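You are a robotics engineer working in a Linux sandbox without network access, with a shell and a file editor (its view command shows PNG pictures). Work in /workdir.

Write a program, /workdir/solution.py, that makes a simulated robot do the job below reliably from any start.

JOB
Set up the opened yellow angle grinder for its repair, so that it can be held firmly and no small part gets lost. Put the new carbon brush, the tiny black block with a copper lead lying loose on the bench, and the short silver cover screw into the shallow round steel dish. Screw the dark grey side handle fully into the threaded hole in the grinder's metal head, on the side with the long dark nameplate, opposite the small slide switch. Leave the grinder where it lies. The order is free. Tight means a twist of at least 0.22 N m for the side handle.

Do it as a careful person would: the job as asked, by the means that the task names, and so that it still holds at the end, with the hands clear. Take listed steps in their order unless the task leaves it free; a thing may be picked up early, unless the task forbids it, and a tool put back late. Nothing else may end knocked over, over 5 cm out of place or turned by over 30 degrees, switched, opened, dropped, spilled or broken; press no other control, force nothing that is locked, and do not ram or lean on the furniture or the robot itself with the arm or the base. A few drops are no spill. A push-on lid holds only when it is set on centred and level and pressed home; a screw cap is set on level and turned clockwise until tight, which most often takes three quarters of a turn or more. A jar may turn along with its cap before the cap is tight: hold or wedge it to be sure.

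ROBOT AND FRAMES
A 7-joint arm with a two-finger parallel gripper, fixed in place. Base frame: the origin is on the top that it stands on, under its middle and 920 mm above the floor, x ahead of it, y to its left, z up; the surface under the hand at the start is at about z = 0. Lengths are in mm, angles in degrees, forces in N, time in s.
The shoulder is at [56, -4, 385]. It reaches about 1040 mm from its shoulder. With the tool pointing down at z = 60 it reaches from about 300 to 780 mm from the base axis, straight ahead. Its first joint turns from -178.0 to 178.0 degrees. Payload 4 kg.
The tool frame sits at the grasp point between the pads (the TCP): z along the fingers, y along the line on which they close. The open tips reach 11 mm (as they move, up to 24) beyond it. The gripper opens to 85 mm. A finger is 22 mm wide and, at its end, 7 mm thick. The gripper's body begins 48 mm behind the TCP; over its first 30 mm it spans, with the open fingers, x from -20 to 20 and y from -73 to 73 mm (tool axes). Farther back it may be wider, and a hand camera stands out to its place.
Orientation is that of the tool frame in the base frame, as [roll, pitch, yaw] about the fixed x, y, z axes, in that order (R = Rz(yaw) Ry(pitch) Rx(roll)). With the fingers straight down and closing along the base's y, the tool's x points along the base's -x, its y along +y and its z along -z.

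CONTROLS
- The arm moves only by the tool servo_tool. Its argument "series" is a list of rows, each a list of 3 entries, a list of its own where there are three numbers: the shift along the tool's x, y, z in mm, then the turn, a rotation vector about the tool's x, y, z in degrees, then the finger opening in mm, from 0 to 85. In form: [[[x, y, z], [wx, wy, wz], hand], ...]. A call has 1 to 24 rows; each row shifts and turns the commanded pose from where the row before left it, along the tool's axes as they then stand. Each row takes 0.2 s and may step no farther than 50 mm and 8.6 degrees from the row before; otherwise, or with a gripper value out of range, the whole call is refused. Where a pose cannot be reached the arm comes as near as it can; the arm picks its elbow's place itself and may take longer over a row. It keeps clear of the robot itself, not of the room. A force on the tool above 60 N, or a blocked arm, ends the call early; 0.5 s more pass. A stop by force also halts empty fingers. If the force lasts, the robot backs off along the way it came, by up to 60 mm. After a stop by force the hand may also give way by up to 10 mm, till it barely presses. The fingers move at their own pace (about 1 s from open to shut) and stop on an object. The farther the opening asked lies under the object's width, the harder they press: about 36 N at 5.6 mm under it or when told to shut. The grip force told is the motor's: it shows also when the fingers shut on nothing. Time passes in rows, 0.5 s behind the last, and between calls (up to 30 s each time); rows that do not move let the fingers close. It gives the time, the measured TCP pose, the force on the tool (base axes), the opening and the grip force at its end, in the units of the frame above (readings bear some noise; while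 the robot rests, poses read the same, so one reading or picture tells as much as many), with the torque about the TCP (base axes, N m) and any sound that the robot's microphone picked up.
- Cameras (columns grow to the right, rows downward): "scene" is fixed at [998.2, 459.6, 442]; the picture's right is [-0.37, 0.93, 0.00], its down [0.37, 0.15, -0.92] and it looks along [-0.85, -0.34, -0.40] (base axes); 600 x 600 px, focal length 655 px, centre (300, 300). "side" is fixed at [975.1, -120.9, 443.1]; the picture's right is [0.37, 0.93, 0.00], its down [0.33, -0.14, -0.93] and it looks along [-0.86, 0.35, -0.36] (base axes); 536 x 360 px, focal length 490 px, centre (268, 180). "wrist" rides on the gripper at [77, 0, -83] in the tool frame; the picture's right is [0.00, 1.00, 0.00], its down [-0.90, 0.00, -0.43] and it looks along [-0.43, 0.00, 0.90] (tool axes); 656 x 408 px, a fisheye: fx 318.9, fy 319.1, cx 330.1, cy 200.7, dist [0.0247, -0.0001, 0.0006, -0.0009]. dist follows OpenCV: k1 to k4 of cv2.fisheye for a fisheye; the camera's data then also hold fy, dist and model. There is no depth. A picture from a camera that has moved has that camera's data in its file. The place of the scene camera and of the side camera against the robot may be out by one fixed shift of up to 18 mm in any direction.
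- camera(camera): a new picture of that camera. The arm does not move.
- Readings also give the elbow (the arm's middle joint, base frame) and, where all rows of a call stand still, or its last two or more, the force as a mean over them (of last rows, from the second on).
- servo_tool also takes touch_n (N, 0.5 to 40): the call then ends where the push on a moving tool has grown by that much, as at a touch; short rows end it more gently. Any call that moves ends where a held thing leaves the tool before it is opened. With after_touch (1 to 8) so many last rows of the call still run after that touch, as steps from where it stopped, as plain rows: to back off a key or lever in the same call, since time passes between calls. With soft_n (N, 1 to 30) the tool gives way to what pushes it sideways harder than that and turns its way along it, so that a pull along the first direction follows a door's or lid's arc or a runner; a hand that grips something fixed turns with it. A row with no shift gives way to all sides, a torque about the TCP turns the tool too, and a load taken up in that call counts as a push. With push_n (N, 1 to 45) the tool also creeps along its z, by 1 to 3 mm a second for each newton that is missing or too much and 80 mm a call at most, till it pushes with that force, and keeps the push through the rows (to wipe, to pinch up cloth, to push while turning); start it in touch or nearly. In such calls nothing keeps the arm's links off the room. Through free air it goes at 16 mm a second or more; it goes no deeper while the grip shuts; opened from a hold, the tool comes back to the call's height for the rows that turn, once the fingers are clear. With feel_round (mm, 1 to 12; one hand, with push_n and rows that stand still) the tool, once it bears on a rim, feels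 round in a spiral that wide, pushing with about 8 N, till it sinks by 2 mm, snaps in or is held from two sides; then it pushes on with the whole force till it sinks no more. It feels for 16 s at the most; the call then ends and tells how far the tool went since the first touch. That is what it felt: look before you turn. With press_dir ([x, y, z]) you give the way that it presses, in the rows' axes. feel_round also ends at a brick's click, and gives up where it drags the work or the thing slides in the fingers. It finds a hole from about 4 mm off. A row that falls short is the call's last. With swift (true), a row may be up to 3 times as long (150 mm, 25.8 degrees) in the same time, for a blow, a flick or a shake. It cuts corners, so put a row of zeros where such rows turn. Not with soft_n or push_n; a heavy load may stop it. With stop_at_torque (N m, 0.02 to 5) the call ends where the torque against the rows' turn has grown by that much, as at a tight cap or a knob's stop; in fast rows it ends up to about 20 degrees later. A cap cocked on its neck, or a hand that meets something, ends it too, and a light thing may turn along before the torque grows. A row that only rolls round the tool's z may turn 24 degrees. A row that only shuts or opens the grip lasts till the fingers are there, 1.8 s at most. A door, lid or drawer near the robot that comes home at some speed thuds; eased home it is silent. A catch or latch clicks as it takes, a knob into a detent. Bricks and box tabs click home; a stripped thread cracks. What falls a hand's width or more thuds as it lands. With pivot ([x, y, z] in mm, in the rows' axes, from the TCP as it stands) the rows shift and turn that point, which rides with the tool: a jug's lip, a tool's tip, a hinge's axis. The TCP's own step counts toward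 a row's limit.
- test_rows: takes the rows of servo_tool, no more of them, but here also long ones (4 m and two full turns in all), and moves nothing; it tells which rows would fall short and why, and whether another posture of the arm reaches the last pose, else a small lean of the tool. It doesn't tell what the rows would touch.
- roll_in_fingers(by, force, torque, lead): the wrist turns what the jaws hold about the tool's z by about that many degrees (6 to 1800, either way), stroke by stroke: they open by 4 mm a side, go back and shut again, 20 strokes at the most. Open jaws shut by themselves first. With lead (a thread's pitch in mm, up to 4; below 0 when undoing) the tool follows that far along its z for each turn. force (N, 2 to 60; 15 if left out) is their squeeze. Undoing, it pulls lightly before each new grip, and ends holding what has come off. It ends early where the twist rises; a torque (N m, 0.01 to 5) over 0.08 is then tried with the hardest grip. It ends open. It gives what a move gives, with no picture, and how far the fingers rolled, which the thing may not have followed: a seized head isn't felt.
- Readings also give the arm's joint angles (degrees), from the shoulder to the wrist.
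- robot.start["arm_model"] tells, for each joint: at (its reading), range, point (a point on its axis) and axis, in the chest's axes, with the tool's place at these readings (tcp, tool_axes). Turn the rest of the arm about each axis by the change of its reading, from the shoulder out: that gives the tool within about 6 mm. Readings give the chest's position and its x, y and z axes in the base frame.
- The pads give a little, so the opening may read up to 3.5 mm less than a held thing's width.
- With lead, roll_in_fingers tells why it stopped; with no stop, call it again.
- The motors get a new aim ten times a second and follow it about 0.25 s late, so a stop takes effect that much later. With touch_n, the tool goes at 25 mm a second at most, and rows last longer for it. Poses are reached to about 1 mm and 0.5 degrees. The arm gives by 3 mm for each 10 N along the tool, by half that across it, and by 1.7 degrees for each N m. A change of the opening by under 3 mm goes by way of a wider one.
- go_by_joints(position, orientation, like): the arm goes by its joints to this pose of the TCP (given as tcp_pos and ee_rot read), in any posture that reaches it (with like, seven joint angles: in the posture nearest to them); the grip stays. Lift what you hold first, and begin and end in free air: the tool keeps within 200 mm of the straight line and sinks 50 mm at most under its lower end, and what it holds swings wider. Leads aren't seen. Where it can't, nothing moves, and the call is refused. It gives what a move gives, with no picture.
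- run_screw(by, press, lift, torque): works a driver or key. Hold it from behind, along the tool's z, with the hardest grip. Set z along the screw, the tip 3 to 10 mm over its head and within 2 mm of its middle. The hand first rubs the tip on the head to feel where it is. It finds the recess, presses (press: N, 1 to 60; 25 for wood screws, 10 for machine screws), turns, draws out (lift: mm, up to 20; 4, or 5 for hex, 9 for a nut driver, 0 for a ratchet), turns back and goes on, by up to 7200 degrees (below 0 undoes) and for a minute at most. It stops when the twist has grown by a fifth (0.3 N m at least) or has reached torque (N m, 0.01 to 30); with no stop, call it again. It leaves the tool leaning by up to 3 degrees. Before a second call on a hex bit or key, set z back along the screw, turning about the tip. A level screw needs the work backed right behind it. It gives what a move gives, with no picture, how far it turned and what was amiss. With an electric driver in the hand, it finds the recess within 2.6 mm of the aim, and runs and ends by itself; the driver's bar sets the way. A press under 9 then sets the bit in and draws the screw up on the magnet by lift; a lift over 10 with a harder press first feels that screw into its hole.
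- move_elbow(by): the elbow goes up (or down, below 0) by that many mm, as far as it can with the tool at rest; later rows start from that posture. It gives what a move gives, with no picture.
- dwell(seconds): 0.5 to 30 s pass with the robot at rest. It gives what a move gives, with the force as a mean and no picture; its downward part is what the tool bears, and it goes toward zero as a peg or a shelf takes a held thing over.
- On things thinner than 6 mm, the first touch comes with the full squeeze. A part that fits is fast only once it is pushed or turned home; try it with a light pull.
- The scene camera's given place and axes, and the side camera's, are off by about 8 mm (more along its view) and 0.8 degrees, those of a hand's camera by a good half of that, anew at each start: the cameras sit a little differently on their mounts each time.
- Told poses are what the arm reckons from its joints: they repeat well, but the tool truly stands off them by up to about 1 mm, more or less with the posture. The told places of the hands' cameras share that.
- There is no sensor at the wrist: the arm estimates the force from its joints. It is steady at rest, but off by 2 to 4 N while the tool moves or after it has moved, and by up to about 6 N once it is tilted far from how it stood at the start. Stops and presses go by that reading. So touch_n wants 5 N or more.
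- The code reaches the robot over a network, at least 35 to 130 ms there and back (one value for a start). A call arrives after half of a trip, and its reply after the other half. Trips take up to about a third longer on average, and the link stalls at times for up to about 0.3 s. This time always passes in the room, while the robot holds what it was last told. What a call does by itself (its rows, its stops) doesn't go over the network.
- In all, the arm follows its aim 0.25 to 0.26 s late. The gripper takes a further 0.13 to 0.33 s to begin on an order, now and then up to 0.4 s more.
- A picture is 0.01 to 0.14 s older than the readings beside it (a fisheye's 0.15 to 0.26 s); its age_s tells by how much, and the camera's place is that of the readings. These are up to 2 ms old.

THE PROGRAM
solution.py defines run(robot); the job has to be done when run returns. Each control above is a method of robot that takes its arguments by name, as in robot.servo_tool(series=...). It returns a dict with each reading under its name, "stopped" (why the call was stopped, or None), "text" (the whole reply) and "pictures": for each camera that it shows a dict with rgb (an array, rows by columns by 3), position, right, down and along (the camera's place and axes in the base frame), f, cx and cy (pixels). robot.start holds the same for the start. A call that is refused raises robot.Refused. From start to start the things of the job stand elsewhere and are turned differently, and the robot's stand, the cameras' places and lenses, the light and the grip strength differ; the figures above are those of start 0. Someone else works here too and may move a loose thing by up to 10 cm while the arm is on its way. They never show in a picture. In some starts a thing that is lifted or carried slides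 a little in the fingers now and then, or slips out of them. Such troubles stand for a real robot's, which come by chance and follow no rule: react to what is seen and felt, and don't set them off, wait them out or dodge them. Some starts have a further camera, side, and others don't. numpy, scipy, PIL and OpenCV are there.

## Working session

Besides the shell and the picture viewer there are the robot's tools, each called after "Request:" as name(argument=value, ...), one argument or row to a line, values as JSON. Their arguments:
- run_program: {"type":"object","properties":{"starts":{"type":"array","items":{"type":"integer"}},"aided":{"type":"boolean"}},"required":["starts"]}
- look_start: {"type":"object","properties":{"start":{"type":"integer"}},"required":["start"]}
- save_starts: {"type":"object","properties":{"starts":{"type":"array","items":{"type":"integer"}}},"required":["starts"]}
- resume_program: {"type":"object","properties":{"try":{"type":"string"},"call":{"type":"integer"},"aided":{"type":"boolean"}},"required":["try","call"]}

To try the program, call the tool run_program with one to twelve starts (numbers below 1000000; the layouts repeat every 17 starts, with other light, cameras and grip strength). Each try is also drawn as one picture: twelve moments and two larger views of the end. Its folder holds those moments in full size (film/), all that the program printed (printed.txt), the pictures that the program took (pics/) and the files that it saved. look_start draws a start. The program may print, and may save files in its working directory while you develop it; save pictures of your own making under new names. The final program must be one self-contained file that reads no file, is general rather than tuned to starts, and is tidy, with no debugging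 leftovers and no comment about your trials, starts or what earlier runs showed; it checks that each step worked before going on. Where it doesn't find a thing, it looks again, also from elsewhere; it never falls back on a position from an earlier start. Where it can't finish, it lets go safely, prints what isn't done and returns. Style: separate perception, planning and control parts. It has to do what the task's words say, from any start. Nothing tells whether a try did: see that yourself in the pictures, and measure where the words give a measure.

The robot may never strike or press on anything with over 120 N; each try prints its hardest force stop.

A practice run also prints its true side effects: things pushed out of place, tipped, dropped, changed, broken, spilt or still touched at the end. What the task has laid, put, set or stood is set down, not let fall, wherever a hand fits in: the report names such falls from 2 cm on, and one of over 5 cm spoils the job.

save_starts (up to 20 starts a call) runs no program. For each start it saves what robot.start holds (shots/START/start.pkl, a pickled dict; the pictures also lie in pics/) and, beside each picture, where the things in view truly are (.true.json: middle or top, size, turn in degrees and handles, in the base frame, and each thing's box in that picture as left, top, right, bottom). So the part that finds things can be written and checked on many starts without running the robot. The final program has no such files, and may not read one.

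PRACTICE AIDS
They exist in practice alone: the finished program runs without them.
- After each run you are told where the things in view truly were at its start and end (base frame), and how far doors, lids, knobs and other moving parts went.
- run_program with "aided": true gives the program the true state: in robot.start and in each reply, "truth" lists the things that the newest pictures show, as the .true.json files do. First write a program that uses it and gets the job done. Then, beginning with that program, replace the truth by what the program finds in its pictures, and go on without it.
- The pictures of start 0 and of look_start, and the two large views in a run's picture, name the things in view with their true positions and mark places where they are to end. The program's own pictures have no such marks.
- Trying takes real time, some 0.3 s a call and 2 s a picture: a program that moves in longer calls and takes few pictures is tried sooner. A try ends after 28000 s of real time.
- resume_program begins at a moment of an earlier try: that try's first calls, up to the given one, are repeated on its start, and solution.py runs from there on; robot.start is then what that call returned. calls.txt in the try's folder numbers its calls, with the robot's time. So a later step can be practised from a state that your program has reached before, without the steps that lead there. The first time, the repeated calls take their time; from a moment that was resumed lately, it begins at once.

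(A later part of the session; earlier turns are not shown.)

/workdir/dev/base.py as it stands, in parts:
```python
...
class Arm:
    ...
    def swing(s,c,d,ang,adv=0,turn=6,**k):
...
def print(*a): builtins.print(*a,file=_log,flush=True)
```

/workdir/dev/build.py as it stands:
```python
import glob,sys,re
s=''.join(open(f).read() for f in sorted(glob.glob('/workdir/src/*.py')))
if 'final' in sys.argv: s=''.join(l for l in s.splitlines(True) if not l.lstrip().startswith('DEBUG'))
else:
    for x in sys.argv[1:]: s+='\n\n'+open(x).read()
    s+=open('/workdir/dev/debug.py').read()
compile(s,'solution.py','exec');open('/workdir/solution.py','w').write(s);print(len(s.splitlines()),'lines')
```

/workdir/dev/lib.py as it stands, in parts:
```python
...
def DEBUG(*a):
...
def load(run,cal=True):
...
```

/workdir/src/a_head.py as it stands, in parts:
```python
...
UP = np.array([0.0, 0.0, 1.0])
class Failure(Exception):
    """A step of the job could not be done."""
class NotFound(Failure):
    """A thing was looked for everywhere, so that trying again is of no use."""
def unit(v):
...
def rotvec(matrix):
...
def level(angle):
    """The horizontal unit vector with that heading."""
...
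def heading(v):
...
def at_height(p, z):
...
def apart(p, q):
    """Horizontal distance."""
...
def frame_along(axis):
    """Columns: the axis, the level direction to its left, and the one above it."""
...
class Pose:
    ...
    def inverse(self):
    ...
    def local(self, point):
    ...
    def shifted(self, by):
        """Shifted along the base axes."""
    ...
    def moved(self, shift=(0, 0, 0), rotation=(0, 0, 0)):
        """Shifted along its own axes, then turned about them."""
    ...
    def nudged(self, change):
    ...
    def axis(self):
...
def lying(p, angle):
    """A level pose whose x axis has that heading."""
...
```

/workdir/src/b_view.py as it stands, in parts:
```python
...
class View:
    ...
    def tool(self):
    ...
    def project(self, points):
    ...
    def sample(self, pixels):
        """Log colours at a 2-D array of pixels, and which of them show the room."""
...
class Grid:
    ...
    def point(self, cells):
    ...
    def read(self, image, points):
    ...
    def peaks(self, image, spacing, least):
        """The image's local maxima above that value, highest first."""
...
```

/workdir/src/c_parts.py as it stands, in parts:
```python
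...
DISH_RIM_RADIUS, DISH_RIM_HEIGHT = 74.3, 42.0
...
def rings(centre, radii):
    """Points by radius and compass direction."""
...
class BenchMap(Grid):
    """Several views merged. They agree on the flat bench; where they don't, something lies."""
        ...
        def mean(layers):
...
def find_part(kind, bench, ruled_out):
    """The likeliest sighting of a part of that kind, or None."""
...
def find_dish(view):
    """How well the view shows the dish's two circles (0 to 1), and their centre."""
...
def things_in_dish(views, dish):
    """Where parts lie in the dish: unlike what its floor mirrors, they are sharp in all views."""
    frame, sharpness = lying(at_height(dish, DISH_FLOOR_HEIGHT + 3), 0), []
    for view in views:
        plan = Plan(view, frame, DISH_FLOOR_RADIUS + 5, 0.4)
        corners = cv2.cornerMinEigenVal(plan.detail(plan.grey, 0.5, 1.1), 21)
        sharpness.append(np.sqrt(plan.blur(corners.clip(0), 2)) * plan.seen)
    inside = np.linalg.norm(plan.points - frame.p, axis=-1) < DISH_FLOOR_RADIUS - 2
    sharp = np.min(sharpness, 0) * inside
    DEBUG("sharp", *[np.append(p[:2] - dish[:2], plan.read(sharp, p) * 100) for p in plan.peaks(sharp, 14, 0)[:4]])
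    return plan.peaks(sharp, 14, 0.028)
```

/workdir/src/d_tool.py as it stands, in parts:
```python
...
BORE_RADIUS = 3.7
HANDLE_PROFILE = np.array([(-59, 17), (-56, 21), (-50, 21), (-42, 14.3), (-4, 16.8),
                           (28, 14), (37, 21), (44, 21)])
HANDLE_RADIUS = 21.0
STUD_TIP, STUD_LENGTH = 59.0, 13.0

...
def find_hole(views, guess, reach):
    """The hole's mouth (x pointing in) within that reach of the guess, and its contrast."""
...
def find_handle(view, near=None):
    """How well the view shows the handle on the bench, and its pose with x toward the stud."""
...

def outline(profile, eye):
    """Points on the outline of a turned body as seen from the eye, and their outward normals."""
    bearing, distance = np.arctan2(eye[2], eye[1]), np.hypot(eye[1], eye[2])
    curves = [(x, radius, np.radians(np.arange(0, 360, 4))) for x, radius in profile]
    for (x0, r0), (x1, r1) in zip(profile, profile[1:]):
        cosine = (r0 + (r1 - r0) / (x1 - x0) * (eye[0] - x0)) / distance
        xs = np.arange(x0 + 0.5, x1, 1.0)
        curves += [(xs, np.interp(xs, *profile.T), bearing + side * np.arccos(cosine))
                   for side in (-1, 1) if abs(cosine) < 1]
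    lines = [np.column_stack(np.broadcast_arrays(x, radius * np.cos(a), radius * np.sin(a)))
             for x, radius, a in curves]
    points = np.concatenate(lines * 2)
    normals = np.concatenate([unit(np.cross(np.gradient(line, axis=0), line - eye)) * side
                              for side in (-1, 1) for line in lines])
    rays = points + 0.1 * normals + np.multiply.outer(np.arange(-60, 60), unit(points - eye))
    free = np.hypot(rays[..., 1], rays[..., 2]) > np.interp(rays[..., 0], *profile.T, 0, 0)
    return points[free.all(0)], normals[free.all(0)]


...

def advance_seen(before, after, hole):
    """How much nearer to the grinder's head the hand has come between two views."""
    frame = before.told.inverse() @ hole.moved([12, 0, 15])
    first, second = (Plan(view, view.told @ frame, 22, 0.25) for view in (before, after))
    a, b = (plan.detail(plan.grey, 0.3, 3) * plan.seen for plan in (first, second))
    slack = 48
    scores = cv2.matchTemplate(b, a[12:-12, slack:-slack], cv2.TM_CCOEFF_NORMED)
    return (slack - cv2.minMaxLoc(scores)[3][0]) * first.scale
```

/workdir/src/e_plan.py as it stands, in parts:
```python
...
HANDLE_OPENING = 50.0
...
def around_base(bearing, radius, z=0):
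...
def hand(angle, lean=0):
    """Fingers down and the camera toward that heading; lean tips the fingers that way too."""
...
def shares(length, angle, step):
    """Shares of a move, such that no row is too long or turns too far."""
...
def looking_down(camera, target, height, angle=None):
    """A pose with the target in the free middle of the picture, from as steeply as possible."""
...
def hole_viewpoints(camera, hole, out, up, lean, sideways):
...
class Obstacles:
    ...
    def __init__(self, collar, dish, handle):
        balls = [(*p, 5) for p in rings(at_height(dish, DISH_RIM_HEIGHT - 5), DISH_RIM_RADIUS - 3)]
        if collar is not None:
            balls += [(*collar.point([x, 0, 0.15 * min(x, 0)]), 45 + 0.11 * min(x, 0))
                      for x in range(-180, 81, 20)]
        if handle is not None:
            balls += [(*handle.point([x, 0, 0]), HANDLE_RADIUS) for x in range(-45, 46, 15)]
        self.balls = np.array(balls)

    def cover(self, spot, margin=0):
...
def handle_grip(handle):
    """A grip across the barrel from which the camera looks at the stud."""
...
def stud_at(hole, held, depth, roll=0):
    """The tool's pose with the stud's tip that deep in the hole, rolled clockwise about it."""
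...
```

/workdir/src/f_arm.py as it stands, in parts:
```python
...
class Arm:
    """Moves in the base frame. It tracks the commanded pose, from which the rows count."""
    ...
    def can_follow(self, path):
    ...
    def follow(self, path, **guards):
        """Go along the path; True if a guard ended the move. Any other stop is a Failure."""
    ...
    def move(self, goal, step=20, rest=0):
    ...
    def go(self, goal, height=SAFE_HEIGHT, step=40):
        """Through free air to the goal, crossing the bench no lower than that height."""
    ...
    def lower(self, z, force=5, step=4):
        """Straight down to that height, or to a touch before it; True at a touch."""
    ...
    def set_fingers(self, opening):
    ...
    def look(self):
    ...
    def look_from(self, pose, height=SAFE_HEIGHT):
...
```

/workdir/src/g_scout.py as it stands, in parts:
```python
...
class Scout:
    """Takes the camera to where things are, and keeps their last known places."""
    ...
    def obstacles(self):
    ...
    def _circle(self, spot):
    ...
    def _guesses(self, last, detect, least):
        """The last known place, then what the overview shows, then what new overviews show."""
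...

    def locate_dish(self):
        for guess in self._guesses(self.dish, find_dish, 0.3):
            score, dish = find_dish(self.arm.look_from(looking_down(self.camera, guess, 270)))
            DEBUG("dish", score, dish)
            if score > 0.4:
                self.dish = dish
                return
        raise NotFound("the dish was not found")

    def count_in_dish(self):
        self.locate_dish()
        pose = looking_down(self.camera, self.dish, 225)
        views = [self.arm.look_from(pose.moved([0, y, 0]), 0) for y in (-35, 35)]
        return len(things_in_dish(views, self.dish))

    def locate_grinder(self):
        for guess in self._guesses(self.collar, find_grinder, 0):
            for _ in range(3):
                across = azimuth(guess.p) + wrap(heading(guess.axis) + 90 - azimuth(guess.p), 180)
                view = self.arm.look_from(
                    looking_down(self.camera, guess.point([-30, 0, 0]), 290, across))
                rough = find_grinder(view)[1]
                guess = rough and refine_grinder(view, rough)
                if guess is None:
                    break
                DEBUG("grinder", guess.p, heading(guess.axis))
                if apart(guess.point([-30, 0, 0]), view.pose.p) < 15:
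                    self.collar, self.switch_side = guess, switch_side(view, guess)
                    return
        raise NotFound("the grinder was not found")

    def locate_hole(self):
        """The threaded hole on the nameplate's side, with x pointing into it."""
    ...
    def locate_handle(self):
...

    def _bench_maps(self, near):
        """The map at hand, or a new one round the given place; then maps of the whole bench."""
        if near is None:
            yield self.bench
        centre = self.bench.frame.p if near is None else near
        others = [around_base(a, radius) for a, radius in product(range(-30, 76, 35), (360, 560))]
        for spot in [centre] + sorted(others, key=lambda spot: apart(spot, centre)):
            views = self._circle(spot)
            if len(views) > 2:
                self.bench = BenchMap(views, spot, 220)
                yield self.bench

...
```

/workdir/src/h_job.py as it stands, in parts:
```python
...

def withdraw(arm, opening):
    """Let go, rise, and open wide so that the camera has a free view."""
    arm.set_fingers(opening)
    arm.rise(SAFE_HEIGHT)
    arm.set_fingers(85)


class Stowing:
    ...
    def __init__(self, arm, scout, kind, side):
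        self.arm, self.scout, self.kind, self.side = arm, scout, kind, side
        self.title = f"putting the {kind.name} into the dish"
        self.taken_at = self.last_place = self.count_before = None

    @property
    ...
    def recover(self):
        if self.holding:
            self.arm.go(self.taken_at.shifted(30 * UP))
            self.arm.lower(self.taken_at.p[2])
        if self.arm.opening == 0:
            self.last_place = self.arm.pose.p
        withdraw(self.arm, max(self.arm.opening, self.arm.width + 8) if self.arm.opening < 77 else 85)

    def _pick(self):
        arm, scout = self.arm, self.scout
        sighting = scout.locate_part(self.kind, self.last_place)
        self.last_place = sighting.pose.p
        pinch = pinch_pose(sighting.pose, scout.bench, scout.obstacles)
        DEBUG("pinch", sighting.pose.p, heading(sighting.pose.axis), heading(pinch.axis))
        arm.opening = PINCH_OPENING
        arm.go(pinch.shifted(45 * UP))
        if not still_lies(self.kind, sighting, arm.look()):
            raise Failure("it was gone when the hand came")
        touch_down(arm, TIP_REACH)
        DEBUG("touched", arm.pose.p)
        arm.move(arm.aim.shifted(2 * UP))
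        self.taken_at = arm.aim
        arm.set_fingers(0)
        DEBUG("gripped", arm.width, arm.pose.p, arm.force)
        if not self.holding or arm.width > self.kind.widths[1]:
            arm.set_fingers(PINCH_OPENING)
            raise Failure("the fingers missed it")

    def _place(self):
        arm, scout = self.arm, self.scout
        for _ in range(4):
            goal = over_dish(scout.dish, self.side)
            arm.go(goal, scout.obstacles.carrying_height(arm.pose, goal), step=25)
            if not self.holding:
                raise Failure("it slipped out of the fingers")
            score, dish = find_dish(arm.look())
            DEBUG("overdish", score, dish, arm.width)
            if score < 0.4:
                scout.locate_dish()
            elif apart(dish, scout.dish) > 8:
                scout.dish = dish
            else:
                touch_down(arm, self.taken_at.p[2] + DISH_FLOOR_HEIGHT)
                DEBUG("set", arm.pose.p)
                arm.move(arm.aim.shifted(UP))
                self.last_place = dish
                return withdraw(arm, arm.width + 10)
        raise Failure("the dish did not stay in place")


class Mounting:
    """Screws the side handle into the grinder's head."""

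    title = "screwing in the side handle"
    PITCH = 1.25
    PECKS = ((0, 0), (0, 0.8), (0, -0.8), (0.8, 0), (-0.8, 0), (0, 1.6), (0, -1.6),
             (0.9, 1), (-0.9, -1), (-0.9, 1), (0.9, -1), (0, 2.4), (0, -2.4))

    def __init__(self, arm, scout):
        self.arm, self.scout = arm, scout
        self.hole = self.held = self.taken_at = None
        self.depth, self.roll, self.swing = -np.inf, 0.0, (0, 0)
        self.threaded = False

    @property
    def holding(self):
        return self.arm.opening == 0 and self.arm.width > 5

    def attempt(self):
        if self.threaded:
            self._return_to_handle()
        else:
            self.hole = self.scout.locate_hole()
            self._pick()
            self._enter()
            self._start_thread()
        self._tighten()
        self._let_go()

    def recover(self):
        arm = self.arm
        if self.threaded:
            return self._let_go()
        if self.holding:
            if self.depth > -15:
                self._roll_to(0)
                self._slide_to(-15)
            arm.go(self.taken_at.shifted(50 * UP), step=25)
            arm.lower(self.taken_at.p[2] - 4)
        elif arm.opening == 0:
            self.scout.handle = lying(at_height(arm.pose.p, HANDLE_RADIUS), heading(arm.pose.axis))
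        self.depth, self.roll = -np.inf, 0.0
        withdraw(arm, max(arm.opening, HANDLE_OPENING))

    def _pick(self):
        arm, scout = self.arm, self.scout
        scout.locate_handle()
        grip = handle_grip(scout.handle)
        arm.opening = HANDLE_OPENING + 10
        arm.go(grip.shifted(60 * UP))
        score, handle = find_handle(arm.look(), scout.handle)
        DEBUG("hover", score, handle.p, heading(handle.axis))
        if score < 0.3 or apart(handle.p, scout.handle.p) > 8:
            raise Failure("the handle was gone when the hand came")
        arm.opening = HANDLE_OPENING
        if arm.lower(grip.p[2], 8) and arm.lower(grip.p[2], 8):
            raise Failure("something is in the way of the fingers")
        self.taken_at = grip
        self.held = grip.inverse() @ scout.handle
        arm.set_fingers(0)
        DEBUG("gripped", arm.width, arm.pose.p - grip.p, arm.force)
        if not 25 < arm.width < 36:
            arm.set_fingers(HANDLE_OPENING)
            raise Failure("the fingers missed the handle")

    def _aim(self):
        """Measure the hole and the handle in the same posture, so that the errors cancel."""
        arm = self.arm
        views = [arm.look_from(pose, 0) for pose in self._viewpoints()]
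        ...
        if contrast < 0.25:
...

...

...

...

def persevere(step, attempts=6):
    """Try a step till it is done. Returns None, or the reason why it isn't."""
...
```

View /workdir/dev/m.png

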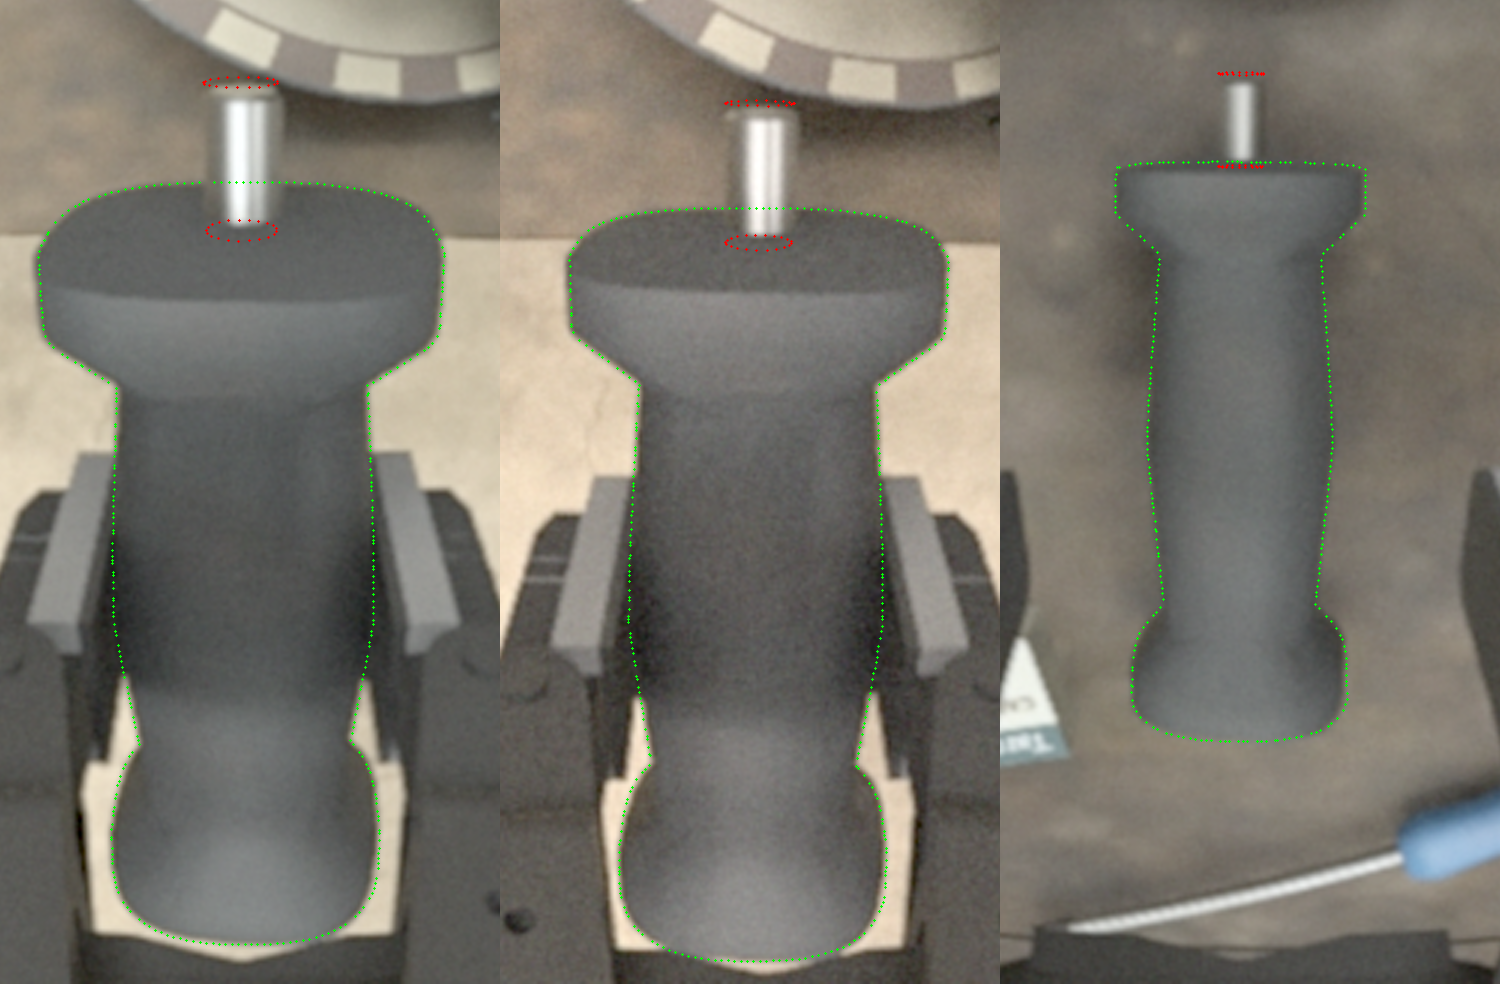

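```bash
cd /workdir && cut -c1-150 runs/007_start0/log.txt | sed 's/ q \[.*//' ; grep -v "^  " runs/008_start0/log.txt | sed 's/ q \[.*//' | cut -c1-150 | awk 'NR<8 || NR%6==0' | head -30;  grep -v "^  " runs/008_start0/log.txt | sed 's/ q \[.*//' | tail -12
```

```text
   >> ['taken']
back t 48.1 e [-0.45  0.08 -0.32] [ 0.02 -0.02  0.25] F [-1.13  0.99 -1.2 ] T [-0.24 -0.21 -0.14] w 31.6 35.9
       0 [([516.0, -62.0, 58.0], -135.0, 90), ([474.0, -21.0, 58.0], 44.0, 89)]
63 t 49.9 e [-0.32 -0.21 -0.62] [ 0.02 -0.02  0.25] F [-1.06  1.06 -1.2 ] T [-0.3  -0.08 -0.16] w 31.6 35.7
       1 [([516.0, -61.0, 58.0], -135.0, 90), ([474.0, -21.0, 58.0], 44.0, 89)]
62 t 51.8 e [-0.18  0.22 -0.82] [ 0.02 -0.02  0.25] F [-0.99  0.85 -1.  ] T [-0.21 -0.17 -0.08] w 31.6 35.7
       2 [([515.0, -61.0, 58.0], -135.0, 90), ([474.0, -22.0, 58.0], 44.0, 90)]
61 t 53.7 e [-0.05 -0.06 -0.62] [ 0.02 -0.02  0.35] F [-0.78  2.05 -1.8 ] T [-0.33 -0.3  -0.15] w 31.6 36.2
       3 [([514.0, -60.0, 58.0], -133.0, 91), ([474.0, -22.0, 58.0], 44.0, 90)]
60 t 55.5 e [-0.42  0.01 -0.52] [ 0.02 -0.02  0.15] F [-1.84  1.27 -0.9 ] T [-0.36 -0.26 -0.14] w 31.6 35.9
       4 [([514.0, -60.0, 58.0], -135.0, 90), ([476.0, -22.0, 58.0], 45.0, 90)]
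59 t 57.4 e [-1.13  0.29 -0.22] [-0.01  0.18 -0.05] F [-3.04  0.35 -0.8 ] T [-0.35 -0.13 -0.29] w 31.6 35.6
       5 [([513.0, -60.0, 58.0], -135.0, 90), ([475.0, -22.0, 58.0], 45.0, 90)]
58 t 59.2 e [-1.92  0.5  -0.02] [-0.04  0.38 -0.15] F [-3.61  1.2  -1.1 ] T [-0.37 -0.02 -0.38] w 31.6 36.0
       6 [([513.0, -59.0, 58.0], -135.0, 90), ([475.0, -22.0, 58.0], 45.0, 90)]
turn-31 t 61.8 e [-1.71  0.83 -0.33] [-0.07  0.26 -0.05] F [-4.81  2.97 -1.2 ] T [-0.42 -0.38 -0.3 ] w 31.6 35.6
       7 [([513.0, -59.0, 58.0], -135.0, 90), ([475.0, -22.0, 58.0], 45.0, 90)]
turn-12 t 64.5 e [-1.64  0.44 -0.2 ] [0.04 0.34 0.08] F [-3.82  2.26 -1.4 ] T [-0.33 -0.12 -0.29] w 31.6 35.3
       8 [([513.0, -59.0, 59.0], -136.0, 90), ([475.0, -21.0, 58.0], 45.0, 90)]
turn7 t 67.1 e [-1.5   0.64 -0.26] [-0.05  0.21  0.17] F [-3.39  1.98  0.4 ] T [-0.23  0.04 -0.09] w 31.6 35.6
       9 [([513.0, -59.0, 59.0], 66.0, 90), ([475.0, -21.0, 58.0], 45.0, 90)]
turn26 t 69.7 e [-1.64  1.21 -0.12] [0.12 0.26 0.04] F [-1.34  2.05  2.1 ] T [-0.04  0.42  0.09] w 31.6 36.5
       10 [([512.0, -59.0, 59.0], 46.0, 90), ([475.0, -21.0, 58.0], 45.0, 90)]
turn45 t 72.3 e [-1.42  1.2   0.08] [ 0.2   0.23 -0.03] F [-2.55  0.99 -0.1 ] T [-0.04  0.35  0.12] w 31.6 35.7
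       11 [([512.0, -59.0, 59.0], 45.0, 90), ([475.0, -21.0, 58.0], 45.0, 90)]
pull t 74.2 e [-0.58  0.99 -0.22] [0.17 0.03 0.07] F [ 0.07  2.33 -1.2 ] T [0.09 0.28 0.15] w 31.6 35.9
       12 [([513.0, -59.0, 58.0], 45.0, 90), ([475.0, -21.0, 58.0], 45.0, 90)]
pull t 76.0 e [ 0.13  0.92 -0.82] [ 0.13 -0.27  0.27] F [ 3.61  1.48 -1.3 ] T [0.11 0.17 0.29] w 31.6 36.2
       13 [([513.0, -59.0, 58.0], 45.0, 90), ([475.0, -22.0, 58.0], 45.0, 90)]
pull t 77.9 e [ 0.83  0.42 -1.22] [ 0.08 -0.56  0.37] F [ 5.37  1.41 -0.9 ] T [0.04 0.09 0.36] w 31.6 36.2
       14 [([514.0, -59.0, 57.0], 45.0, 90), ([476.0, -22.0, 58.0], 45.0, 90)]
free0 t 77.3 e [-0.28  0.35 -0.3 ] [0.1  0.2  0.22] F [-0.85  1.41  0.6 ] T [-0.25 -0.12 -0.1 ] w 48.4 0.1
stroke 0 [-0.3  -0.12 -0.12 -0.42 -0.25 -0.07  0.09] [ 0.16  0.12  0.1  -0.12  0.34  0.06]
free1 t 92.1 e [-0.86  0.21  0.2 ] [ 0.2  -0.1   0.24] F [ 0.49  1.63 -1.9 ] T [-0.21  0.04 -0.19] w 48.4 0.0
stroke 1 [-0.16 -0.33 -0.35 -0.02  0.11  0.01  0.1 ] [-0.05 -0.18  0.29 -0.02  0.15  0.17]
free2 t 106.7 e [-0.95  0.42  1.1 ] [ 0.2  -0.2   0.24] F [-0.07  0.92 -0.5 ] T [-0.21  0.05 -0.11] w 48.4 0.1
stroke 2 [-0.49 -0.47 -0.08 -0.16 -0.21 -0.19 -0.3 ] [-0.24 -0.19  0.   -0.19 -0.12 -0.36]
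free3 t 121.2 e [-1.18  0.35  1.7 ] [-0.1   0.2   0.08] F [-0.92  1.2   0.3 ] T [-0.25 -0.06 -0.02] w 48.4 0.0
stroke 5 [-0.42 -0.18 -0.4  -0.27  0.   -0.1  -0.26] [-0.26 -0.   -0.39 -0.22 -0.42 -0.5 ]
stroke 8 [ 0.11  0.17 -0.06 -0.05 -0.05 -0.27 -0.12] [-0.58 -0.29 -0.2  -0.51 -0.54 -0.48]
stroke 11 [-0.48 -1.09] [-1.45]
free7 t 181.9 e [-2.16  0.42  4.6 ] [-0.29  0.1   0.24] F [ 0.92  1.63 -0.3 ] T [-0.28  0.2  -0.19] w 48.4 0.1
stroke 7 [-0.12 -0.38 -0.43 -0.35 -0.07  0.14 -0.16] [-0.58 -0.38 -0.49 -0.41 -0.42 -0.35]
free8 t 197.1 e [-2.96  0.49  5.7 ] [-0.2   0.   -0.04] F [ 1.41  0.99 -1.4 ] T [-0.18  0.18 -0.13] w 48.4 0.0
stroke 8 [ 0.11  0.17 -0.06 -0.05 -0.05 -0.27 -0.12] [-0.58 -0.29 -0.2  -0.51 -0.54 -0.48]
free9 t 212.7 e [-2.98 -0.07  5.8 ] [-0.39 -0.1  -0.18] F [ 1.27 -0.85  0.1 ] T [ 0.06  0.17 -0.09] w 48.4 0.1
stroke 9 [-0.18 -0.16 -0.13  0.04 -0.27 -0.16  0.  ] [-0.29 -0.58 -0.29 -0.31 -0.64 -0.77]
free10 t 227.8 e [-3.28  0.78  7.3 ] [-0.59  0.1  -0.22] F [ 0.85 -1.27 -0.9 ] T [ 0.15  0.12 -0.21] w 48.4 0.0
stroke 10 [-0.41 -0.49 -0.27 -0.4  -0.23 -0.35 -0.69] [-0.6  -0.58 -0.59 -0.9  -1.22 -1.93]
free11 t 242.8 e [-3.58  0.78  7.9 ] [-0.59  0.1  -0.02] F [ 0.49 -1.63 -1.2 ] T [0.22 0.18 0.11] w 48.4 0.0
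stroke 11 [-0.48 -1.09] [-1.45]
tight t 248.4 e [-3.34  0.55  5.03] [-1.37  1.12  0.72] F [-0.    5.23 -4.8 ] T [-1.05  0.35  0.22] w 32.0 35.8
open t 250.8 e [-3.27  0.48  8.13] [-0.68  0.3   0.22] F [-0.49  2.05 -1.1 ] T [-0.41 -0.06 -0.06] w 48.4 0.0
```

```bash
cd /workdir && python3 - <<'E'
s=open('src/d_tool.py').read()
s=s.replace('''HANDLE_PROFILE = np.array([(-59, 17), (-56, 21), (-50, 21), (-42, 14.3), (-4, 16.8),
                           (28, 14), (37, 21), (44, 21)])''','''HANDLE_PROFILE = np.array([(-58, 19.2), (-56.2, 21.5), (-49.6, 21), (-40.7, 14.3), (-4.4, 16.8),
                           (29.4, 13.9), (36.7, 21.1), (44, 21)])
HANDLE_SQUARENESS = 2.8''').replace("STUD_TIP, STUD_LENGTH = 59.0, 13.0","STUD_TIP, STUD_LENGTH = 59.0, 14.0")
a=s.index('def outline(');b=s.index('def advance_seen')
s=s[:a]+'''def handle_outline(view, pose):
    """The held handle's outline beside the pads: points in its frame, and outward in the view."""
    xs = np.union1d(HANDLE_PROFILE[:, 0], np.arange(*HANDLE_PROFILE[[0, -1], 0], 1.5))
    ring = np.array([level(angle)[::-1] for angle in range(0, 360, 3)])
    ring /= np.linalg.norm(ring, HANDLE_SQUARENESS, axis=1, keepdims=True)
    skin = np.array([ring * np.interp(x, *HANDLE_PROFILE.T) + [x, 0, 0] for x in xs])
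    pixels = view.project(pose.point(skin))
    cells = np.int32(4 * (pixels - pixels.min((0, 1)))) + 16
    shape = np.zeros(cells.max((0, 1))[::-1] + 16, np.float32)
    for pair in zip(cells, cells[1:]):
        cv2.fillConvexPoly(shape, cv2.convexHull(np.vstack(pair)), 1)
    on_rim = cv2.erode(shape, np.ones((3, 3)))[cells[..., 1], cells[..., 0]] == 0
    on_rim &= np.abs(view.tool.local(pose.point(skin))[..., 0] + 3) > 23
    spaced = np.unique(cells[on_rim] // 10, axis=0, return_index=True)[1]
    cols, rows = cells[on_rim][spaced].T
    soft = cv2.GaussianBlur(shape, (0, 0), 3)
    outward = np.column_stack([soft[rows, cols - 1] - soft[rows, cols + 1],
                               soft[rows - 1, cols] - soft[rows + 1, cols]])
    return skin[on_rim][spaced], unit(outward)


def place_held_handle(view, guess):
    """Where the handle's dark outline fits best, as it can slide and tip between the pads."""
    shifts = np.array(list(product(range(-15, 16), [0], range(-14, 15, 2)))) @ guess.R.T
    best = -np.inf, guess
    for pitch in range(-24, 25, 2):
        pose = guess.moved(rotation=[0, pitch, 0])
        points, outward = handle_outline(view, pose)
        pixels = view.project(pose.point(points) + shifts[:, None])
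        inner, outer = (view.sample(pixels + step * outward)[0][..., 0] for step in (-2.5, 2.5))
        scores = np.tanh((outer - inner) / 0.6).mean(1)
        if scores.max() > best[0]:
            best = scores.max(), pose.shifted(shifts[scores.argmax()])
    return best[1]


def fit_held_handle(view, guess):
    """The held handle's pose, and the share of its outline that fits."""
    pose, spread = place_held_handle(view, guess), np.array([5, 1.5, 5, 3, 5, 1])
    for reach in (6, 4, 3, 2):
        points, outward = handle_outline(view, pose)
        steps = np.arange(-reach - 2, reach + 2.01, 0.1)
        lines = view.project(pose.point(points))[:, None] + steps[:, None] * outward[:, None]
        light = np.exp(1.5 * view.sample(lines)[0][..., 0])
        rise = ndimage.gaussian_filter1d(light, 8, order=1)[:, 20:-20]
        edges = lines[np.arange(len(lines)), 20 + rise.argmax(1)]
        clear = rise.max(1) > 0.012 * light[:, :20].mean(1)

        def misfit(change):
            gaps = view.project(pose.nudged(change).point(points)) - edges
            return np.append((gaps * outward).sum(1)[clear], change / spread)

        fit = least_squares(misfit, np.zeros(6), loss="cauchy", f_scale=reach / 6)
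        pose = pose.nudged(fit.x)
    return pose, (np.abs(fit.fun[:-6]) < 1).sum() / len(points)


'''+s[b:]
open('src/d_tool.py','w').write(s)
E
cat > dev/t_held.py <<'E'
exec(open('dev/lib.py').read())
h0=Pose(np.zeros(3),hand(0,12)).inverse()@lying([5,0,-6],0)
for r in sys.argv[1:]:
    S,c=load('runs/'+r)
    for i,s in enumerate(S):
        if s['tag'] not in('_aim','_start_thread','_thread_takes'): continue
        t=time.time();v=s['v'];P,q=fit_held_handle(v,v.tool@h0);h=v.tool.inverse()@P;T=s['T'].get('side handle')
        print(r,i,s['tag'],round(q,2),'tip',h0.local(h.point([59,0,0]))-[59,0,0],rotvec(h0.R.T@h.R),T and (P.p-T['centre'],round(np.degrees(np.arcsin(P.axis[2]))+90-T['tilt'],1)),round(time.time()-t,1))
E
python3 dev/t_held.py 012_start1 012_start14
```

```text
012_start1 129 _aim 0.95 tip [-3.99 -0.18  7.57] [ -4.72 -11.55  -0.45] (array([ 0.84,  0.65, -0.74]), np.float64(-0.0)) 0.7
012_start1 130 _aim 0.95 tip [-4.   -0.17  7.6 ] [ -4.68 -11.56  -0.44] (array([-0.14,  0.54, -0.7 ]), np.float64(0.7)) 0.6
012_start1 131 _aim 0.93 tip [-4.   -0.17  7.55] [ -4.47 -11.55  -0.42] (array([ 0.41,  0.78, -0.72]), np.float64(0.6)) 0.6
012_start1 132 _start_thread 0.82 tip [-3.95 -0.17  7.63] [ -5.97 -11.63  -0.58] (array([ 0.06,  0.41, -1.06]), np.float64(0.2)) 0.7
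012_start1 133 _start_thread 0.82 tip [-3.94 -0.19  7.66] [ -5.74 -11.63  -0.56] (array([ 0.15, -0.08, -0.33]), np.float64(0.2)) 0.7
012_start14 128 _aim 0.92 tip [-1.49 -0.12  2.17] [-5.47 -6.75 -0.3 ] (array([ 0.68,  1.27, -0.17]), np.float64(-0.3)) 0.6
012_start14 129 _aim 0.92 tip [-1.51 -0.14  2.13] [-5.26 -6.74 -0.31] (array([0.39, 1.28, 0.  ]), np.float64(0.5)) 0.6
012_start14 130 _aim 0.91 tip [-1.53 -0.17  2.09] [-5.86 -6.74 -0.35] (array([-0.07,  0.71, -0.15]), np.float64(0.6)) 0.6
012_start14 131 _start_thread 0.77 tip [-1.35  0.26  0.96] [-7.95 -5.79 -0.03] (array([ 0.05, -0.12, -0.63]), np.float64(-0.3)) 0.6
012_start14 132 _start_thread 0.78 tip [-1.32  0.28  1.04] [-7.6  -5.72  0.  ] (array([ 0.29,  0.12, -0.07]), np.float64(-0.4)) 0.6
012_start14 133 _start_thread 0.63 tip [-1.24 -0.8  -0.55] [-13.44  -3.46  -1.16] (array([-0.01,  0.47, -0.32]), np.float64(0.5)) 0.6
012_start14 134 _start_thread 0.66 tip [-1.2  -0.4  -0.74] [-10.82  -3.73  -0.63] (array([ 0.  , -0.1 , -0.57]), np.float64(-0.2)) 0.6
```

```bash
cd /workdir && ls runs/007_start0/film runs/012_start14/film; rm -f dev/m.png; python3 -c "
import cv2,glob
f=sorted(glob.glob('runs/007_start0/film/*'));print([cv2.imread(x).shape for x in f[-3:]])
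import numpy as np
ims=[cv2.imread(x) for x in f[-2:]];h=min(i.shape[0] for i in ims)
cv2.imwrite('dev/m.png',np.hstack([cv2.resize(i,None,fx=h/i.shape[0],fy=h/i.shape[0]) for i in ims]))"
```

```text
runs/007_start0/film:
00_43s.png
01_49s.png
02_49s.png
03_55s.png
04_61s.png
05_61s.png
06_66s.png
07_66s.png
08_71s.png
09_77s.png
10_77s.png
11_78s.png

runs/012_start14/film:
00_0s.png
01_42s.png
02_78s.png
03_114s.png
04_164s.png
05_212s.png
06_303s.png
07_378s.png
08_523s.png
09_723s.png
10_807s.png
11_912s.png
[(400, 640, 3), (400, 640, 3), (400, 640, 3)]
```

View /workdir/dev/m.png

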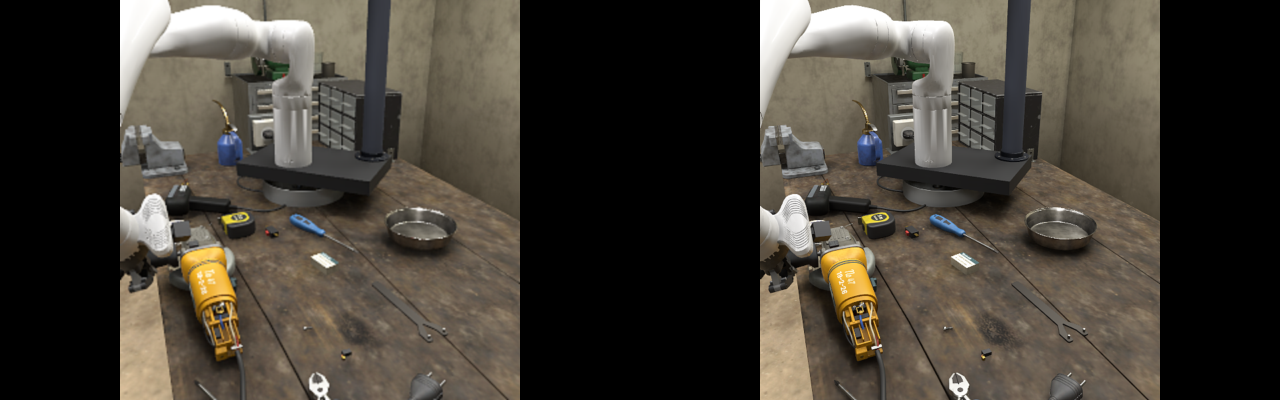

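```bash
cd /workdir
python3 - <<'E'
s=open('src/c_parts.py').read()
s=s.replace("they are sharp in all views.","they are sharp in most views.")
s=s.replace("DISH_FLOOR_RADIUS - 2\n    sharp = np.min(sharpness, 0)","DISH_FLOOR_RADIUS - 10\n    sharp = np.median(sharpness, 0)").replace("plan.peaks(sharp, 14, 0.028)","plan.peaks(sharp, 14, 0.013)")
open('src/c_parts.py','w').write(s)

s=open('src/g_scout.py').read()
a=s.index("    def locate_dish");b=s.index("    def locate_grinder")
s=s[:a]+'''    def locate_dish(self):
        """Find the dish, and return the view that shows it."""
        for guess in self._guesses(self.dish, find_dish, 0.3):
            view = self.arm.look_from(looking_down(self.camera, guess, 270))
            score, dish = find_dish(view)
            DEBUG("dish", score, dish)
            if score > 0.4:
                self.dish = dish
                return view
        raise NotFound("the dish was not found")

    def count_in_dish(self):
        for _ in range(3):
            views = [self.locate_dish()]
            pose = looking_down(self.camera, self.dish, 210)
            views += [self.arm.look_from(pose.moved([0, y, 0]), 0) for y in (-50, 50)]
            if apart(find_dish(views[-1])[1], self.dish) < 5:
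                return len(things_in_dish(views, self.dish))
        raise Failure("the dish did not stay in place")

'''+s[b:]
a=s.index("    def _bench_maps")
s=s[:a]+'''    def _bench_maps(self, places):
        """New maps round the given places; without any, the map at hand and then the whole bench."""
        if not places:
            yield self.bench
            centre = self.bench.frame.p
            others = [around_base(*polar) for polar in product(range(-30, 76, 35), (400, 560))]
            places = [centre] + sorted(others, key=lambda place: apart(place, centre))
        for place in places:
            views = self._circle(at_height(place, 0))
            if len(views) > 2:
                self.bench = BenchMap(views, place, 220)
                yield self.bench

    def locate_part(self, kind, places):
        def ruled_out(spot):
            return self.obstacles.cover(spot) or apart(spot, self.dish) < DISH_RIM_RADIUS

        for bench in self._bench_maps(places):
            sighting = find_part(kind, bench, ruled_out)
            if sighting:
                return sighting
        raise NotFound(f"the {kind.name} was not found")
'''
open('src/g_scout.py','w').write(s)

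s=open('src/e_plan.py').read()
s=s.replace('''                      for x in range(-180, 81, 20)]
''','''                      for x in range(-180, 81, 20)]
            balls += [(*p, 16) for p in rings(at_height(collar.point([42, 0, 0]), 14), 52)]
''')
open('src/e_plan.py','w').write(s)

s=open('src/h_job.py').read()
s=s.replace('''        self.taken_at = self.last_place = self.count_before = None
''','''        self.taken_at = self.count_before = None
        self.likely_places = []
''')
s=s.replace('''        if self.holding:
            self.arm.go(self.taken_at.shifted(30 * UP))
            self.arm.lower(self.taken_at.p[2])
        if self.arm.opening == 0:
            self.last_place = self.arm.pose.p
        withdraw(self.arm, max(self.arm.opening, self.arm.width + 8) if self.arm.opening < 77 else 85)
''','''        """Lay a held part back where it was taken, and get the hand clear."""
        if self.holding:
            self.arm.go(self.taken_at.shifted(30 * UP))
            self.arm.lower(self.taken_at.p[2])
        withdraw(self.arm)
''')
s=s.replace('''        sighting = scout.locate_part(self.kind, self.last_place)
        self.last_place = sighting.pose.p
''','''        sighting = scout.locate_part(self.kind, self.likely_places)
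        self.likely_places = list(np.linspace(sighting.pose.p, scout.dish, 3))
''')
s=s.replace('''                self.last_place = dish
                return withdraw(arm, arm.width + 10)''','''                return withdraw(arm)''')
s=s.replace('''def withdraw(arm, opening):
    """Let go, rise, and open wide so that the camera has a free view."""
    arm.set_fingers(opening)
''','''def withdraw(arm):
    """Let go, rise, and open wide so that the camera has a free view."""
    if arm.opening == 0:
        arm.set_fingers(min(1.3 * arm.width + 8, 85))
''')
a=s.index("class Mounting");b=s.index("def persevere")
s=s[:a]+'''class Mounting:
    """Screws the side handle into the grinder's head."""

    title = "screwing in the side handle"
    PITCH = 1.25
    PECKS = ((0, 0), (0, 0.9), (0, -0.9), (0.9, 0), (-0.9, 0), (0, 1.8), (0, -1.8),
             (1, 1), (-1, -1), (-1, 1), (1, -1))

    def __init__(self, arm, scout):
        self.arm, self.scout = arm, scout
        self.hole = self.held = self.taken_at = None
        self.depth, self.roll, self.swing = None, 0.0, (0, 0)
        self.threaded = False

    @property
    def holding(self):
        return self.arm.opening == 0 and self.arm.width > 5

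    def attempt(self):
        if self.threaded:
            self._return_to_handle()
        else:
            self.hole = self.scout.locate_hole()
            self._pick()
            self._insert()
        self._tighten()
        self._let_go()

    def recover(self):
        """Let go of a threaded handle; lay a loose one back where it was taken."""
        arm = self.arm
        if self.holding and not self.threaded:
            self._back_out()
            arm.go(self.taken_at.shifted(50 * UP) @ self.held.inverse(), step=25)
            arm.lower(arm.aim.p[2] - 54)
        self._let_go()

    def _pick(self):
        arm, scout = self.arm, self.scout
        scout.locate_handle()
        grip = handle_grip(scout.handle)
        arm.opening = HANDLE_OPENING + 10
        arm.go(grip.shifted(60 * UP))
        score, handle = find_handle(arm.look(), scout.handle)
        DEBUG("hover", score, handle.p, heading(handle.axis))
        if score < 0.3 or apart(handle.p, scout.handle.p) > 8:
            raise Failure("the handle was gone when the hand came")
        arm.opening = HANDLE_OPENING
        if arm.lower(grip.p[2], 8) and arm.lower(grip.p[2], 8):
            raise Failure("something is in the way of the fingers")
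        self.taken_at, self.held, self.depth = scout.handle, grip.inverse() @ scout.handle, None
        self._grip()

    def _grip(self):
        self.arm.set_fingers(0)
        if not 25 < self.arm.width < 37:
            self.arm.set_fingers(HANDLE_OPENING)
            raise Failure("the fingers missed the handle")

    def _insert(self):
        """Find the hole with the stud, and start the thread."""
        self.arm.go(self._viewpoints()[0], step=25)
        entries = 0
        for y, z in self.PECKS:
            seen = self._aim()
            self.hole = seen.moved([0, y, z])
            self._slide_to(-7)
            if not self._push(6):
                if self._thread_takes():
                    return
                entries += 1
            self._back_out()
            self.hole = seen
            if entries == 2:
                raise Failure("the thread did not take")
        raise Failure("the stud did not go into the hole")

    def _viewpoints(self):
        return hole_viewpoints(self.arm.camera, self.hole, 28, 102, 12, (-40, 40, 0))

    def _aim(self):
        """Measure the handle and the hole in the same posture, so that the errors cancel."""
        views = [self.arm.look_from(pose, 0) for pose in self._viewpoints()]
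        if not self.holding:
            raise Failure("the handle slipped out of the fingers")
        tool = views[-1].tool
        handle, fit = fit_held_handle(views[-1], tool @ self.held)
        DEBUG("held", fit, (tool @ self.held).local(handle.point([STUD_TIP, 0, 0])), np.degrees(handle.axis[2]))
        if fit < 0.55:
            raise Failure("the handle is not clearly seen in the fingers")
        self.held = tool.inverse() @ Pose(handle.p, frame_along(handle.axis))
        if abs(np.degrees(np.arcsin(handle.axis[2]))) > 15:
            raise Failure("the handle has tipped too far in the fingers")
        hole, contrast = find_hole(views, self.hole, (5, 6, 2.5))
        DEBUG("aim", hole.p, self.hole.local(hole.p), contrast)
        if contrast < 0.25:
            raise Failure("the hole was lost from sight")
        return hole

    def _tool(self):
        return stud_at(self.hole, self.held, self.depth, self.roll)

    def _slide_to(self, depth):
        self.depth = depth
        self.arm.move(self._tool(), step=4, rest=2)

    def _roll_to(self, roll, in_thread=False):
        """Swing the hand about the stud."""
        by = roll - self.roll
        advance = self.PITCH * by / 360 * in_thread
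        path = [stud_at(self.hole, self.held, self.depth + advance * t, self.roll + by * t)
                for t in shares(0, abs(by), 1)]
        self.depth, self.roll = self.depth + advance, roll
        self.arm.follow(path)

    def _back_out(self):
        if self.depth is not None:
            if self.roll:
                self._roll_to(self.swing[0] - 3)
            self._slide_to(-14)
            self._roll_to(0)
            self.depth = None

    def _resistance(self):
        """The push against the stud, from the force reading and from the arm's give."""
        lag = (self.arm.aim.p - self.arm.pose.p) @ self.hole.axis
        return 1.5 * lag - self.arm.force @ self.hole.axis

    def _push(self, limit):
        """Inch forward to that depth; True if the stud comes to bear on something before."""
        arm, felt = self.arm, []
        while self.depth < limit:
            if self.depth < -1:
                tip = self.hole.local((arm.pose @ self.held).point([STUD_TIP, 0, 0]))
                arm.aim = arm.aim.shifted(self.hole.R @ (tip * [0, 0.5, 0.5]))
            self._slide_to(self.depth + 1)
            felt.append(self._resistance())
            DEBUG("  push", self.depth, felt[-1], self.hole.local((arm.pose @ self.held).point([STUD_TIP, 0, 0])), arm.force @ self.hole.R)
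            if len(felt) > 3 and felt[-1] > np.median(felt[:7]) + 3.5:
                return True
        return False

    def _widest_swing(self, sign):
        for angle in (45, 35, 25, 15):
            if self.arm.can_follow([stud_at(self.hole, self.held, self.depth, sign * roll)
                                    for roll in range(5, angle + 6, 5)]):
                return sign * angle
        return 0

    def _thread_takes(self):
        """Turn the stud under a light push; it has taken if the grinder follows a light pull."""
        self._slide_to(4)
        self.swing = self._widest_swing(-1), self._widest_swing(1)
        if self.swing[1] - self.swing[0] < 30:
            raise Failure("the arm can't swing about the hole")
        self._roll_to(self.swing[0])
        self._push(14)
        self._roll_to(self.swing[1], in_thread=True)
        self._slide_to(self.depth)
        pushed, pressed, before = self.depth, self._resistance(), self.arm.look()
        while self.depth > pushed - 9 and self._resistance() > pressed - 10:
            self._slide_to(self.depth - 1.5)
            DEBUG("  pull", self.depth, self._resistance(), self.hole.local((self.arm.pose @ self.held).point([STUD_TIP, 0, 0])), self.arm.force @ self.hole.R)
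        came_out = -advance_seen(before, self.arm.look(), self.hole.moved(rotation=[self.roll, 0, 0]))
        DEBUG("pull", self.swing, pushed, pressed, came_out)
        self.threaded = self.holding and abs(came_out) < 1.5
        if self.threaded:
            self._slide_to(pushed - 2.5)
        return self.threaded

    def _twist(self):
        """The twist against the turn, from the torque reading and from the arm's give."""
        lag = rotvec(self.arm.aim.R @ self.arm.pose.R.T) @ self.hole.axis
        return (lag / 1.7 - self.arm.torque @ self.hole.axis) / 2

    def _tighten(self):
        """Stroke by stroke, till the twist exceeds what the free strokes took at the same angle."""
        rolls, strokes = np.linspace(*self.swing, 10)[1:], []
        while len(strokes) * np.ptp(self.swing) < 2200:
            self.arm.set_fingers(HANDLE_OPENING)
            self._roll_to(self.swing[0])
            self._grip()
            usual, twists = np.median(strokes or [0 * rolls + 0.2], 0), []
            for roll in rolls:
                self._roll_to(roll, in_thread=True)
                twists.append(self._twist())
                if ((twists - usual[:len(twists)])[-2:] > 0.4).sum() == 2:
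                    DEBUG("tight", len(strokes), np.array(twists), usual, self.arm.width, self.arm.torque @ self.hole.axis)
                    return
            DEBUG("stroke", len(strokes), np.array(twists), self.arm.force @ self.hole.R, self.hole.local((self.arm.pose @ self.held).point([STUD_TIP, 0, 0])), self.arm.width)
            strokes.append(twists)
        raise NotFound("the handle did not come tight")

    def _return_to_handle(self):
        old = self.scout.collar
        self.scout.locate_grinder()
        self.hole = self.scout.collar @ old.inverse() @ self.hole
        self.arm.go(self._tool().shifted(50 * UP))
        if self.arm.lower(self._tool().p[2], 8):
            raise Failure("something is in the way of the fingers")

    def _let_go(self):
        self.arm.set_fingers(max(self.arm.opening, HANDLE_OPENING))
        if self.roll:
            self._roll_to(0)
        DEBUG.look(self.arm)
        withdraw(self.arm)
        DEBUG.look(self.arm)


'''+s[b:]
open('src/h_job.py','w').write(s)
E
cat > dev/x_mount.py <<'E'
def run(robot):
    arm=Arm(robot);scout=Scout(arm);scout.locate_grinder();scout.locate_handle()
    print(persevere(Mounting(arm,scout),2))
E
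python3 dev/build.py dev/x_mount.py
```

```text
1452 lines
```

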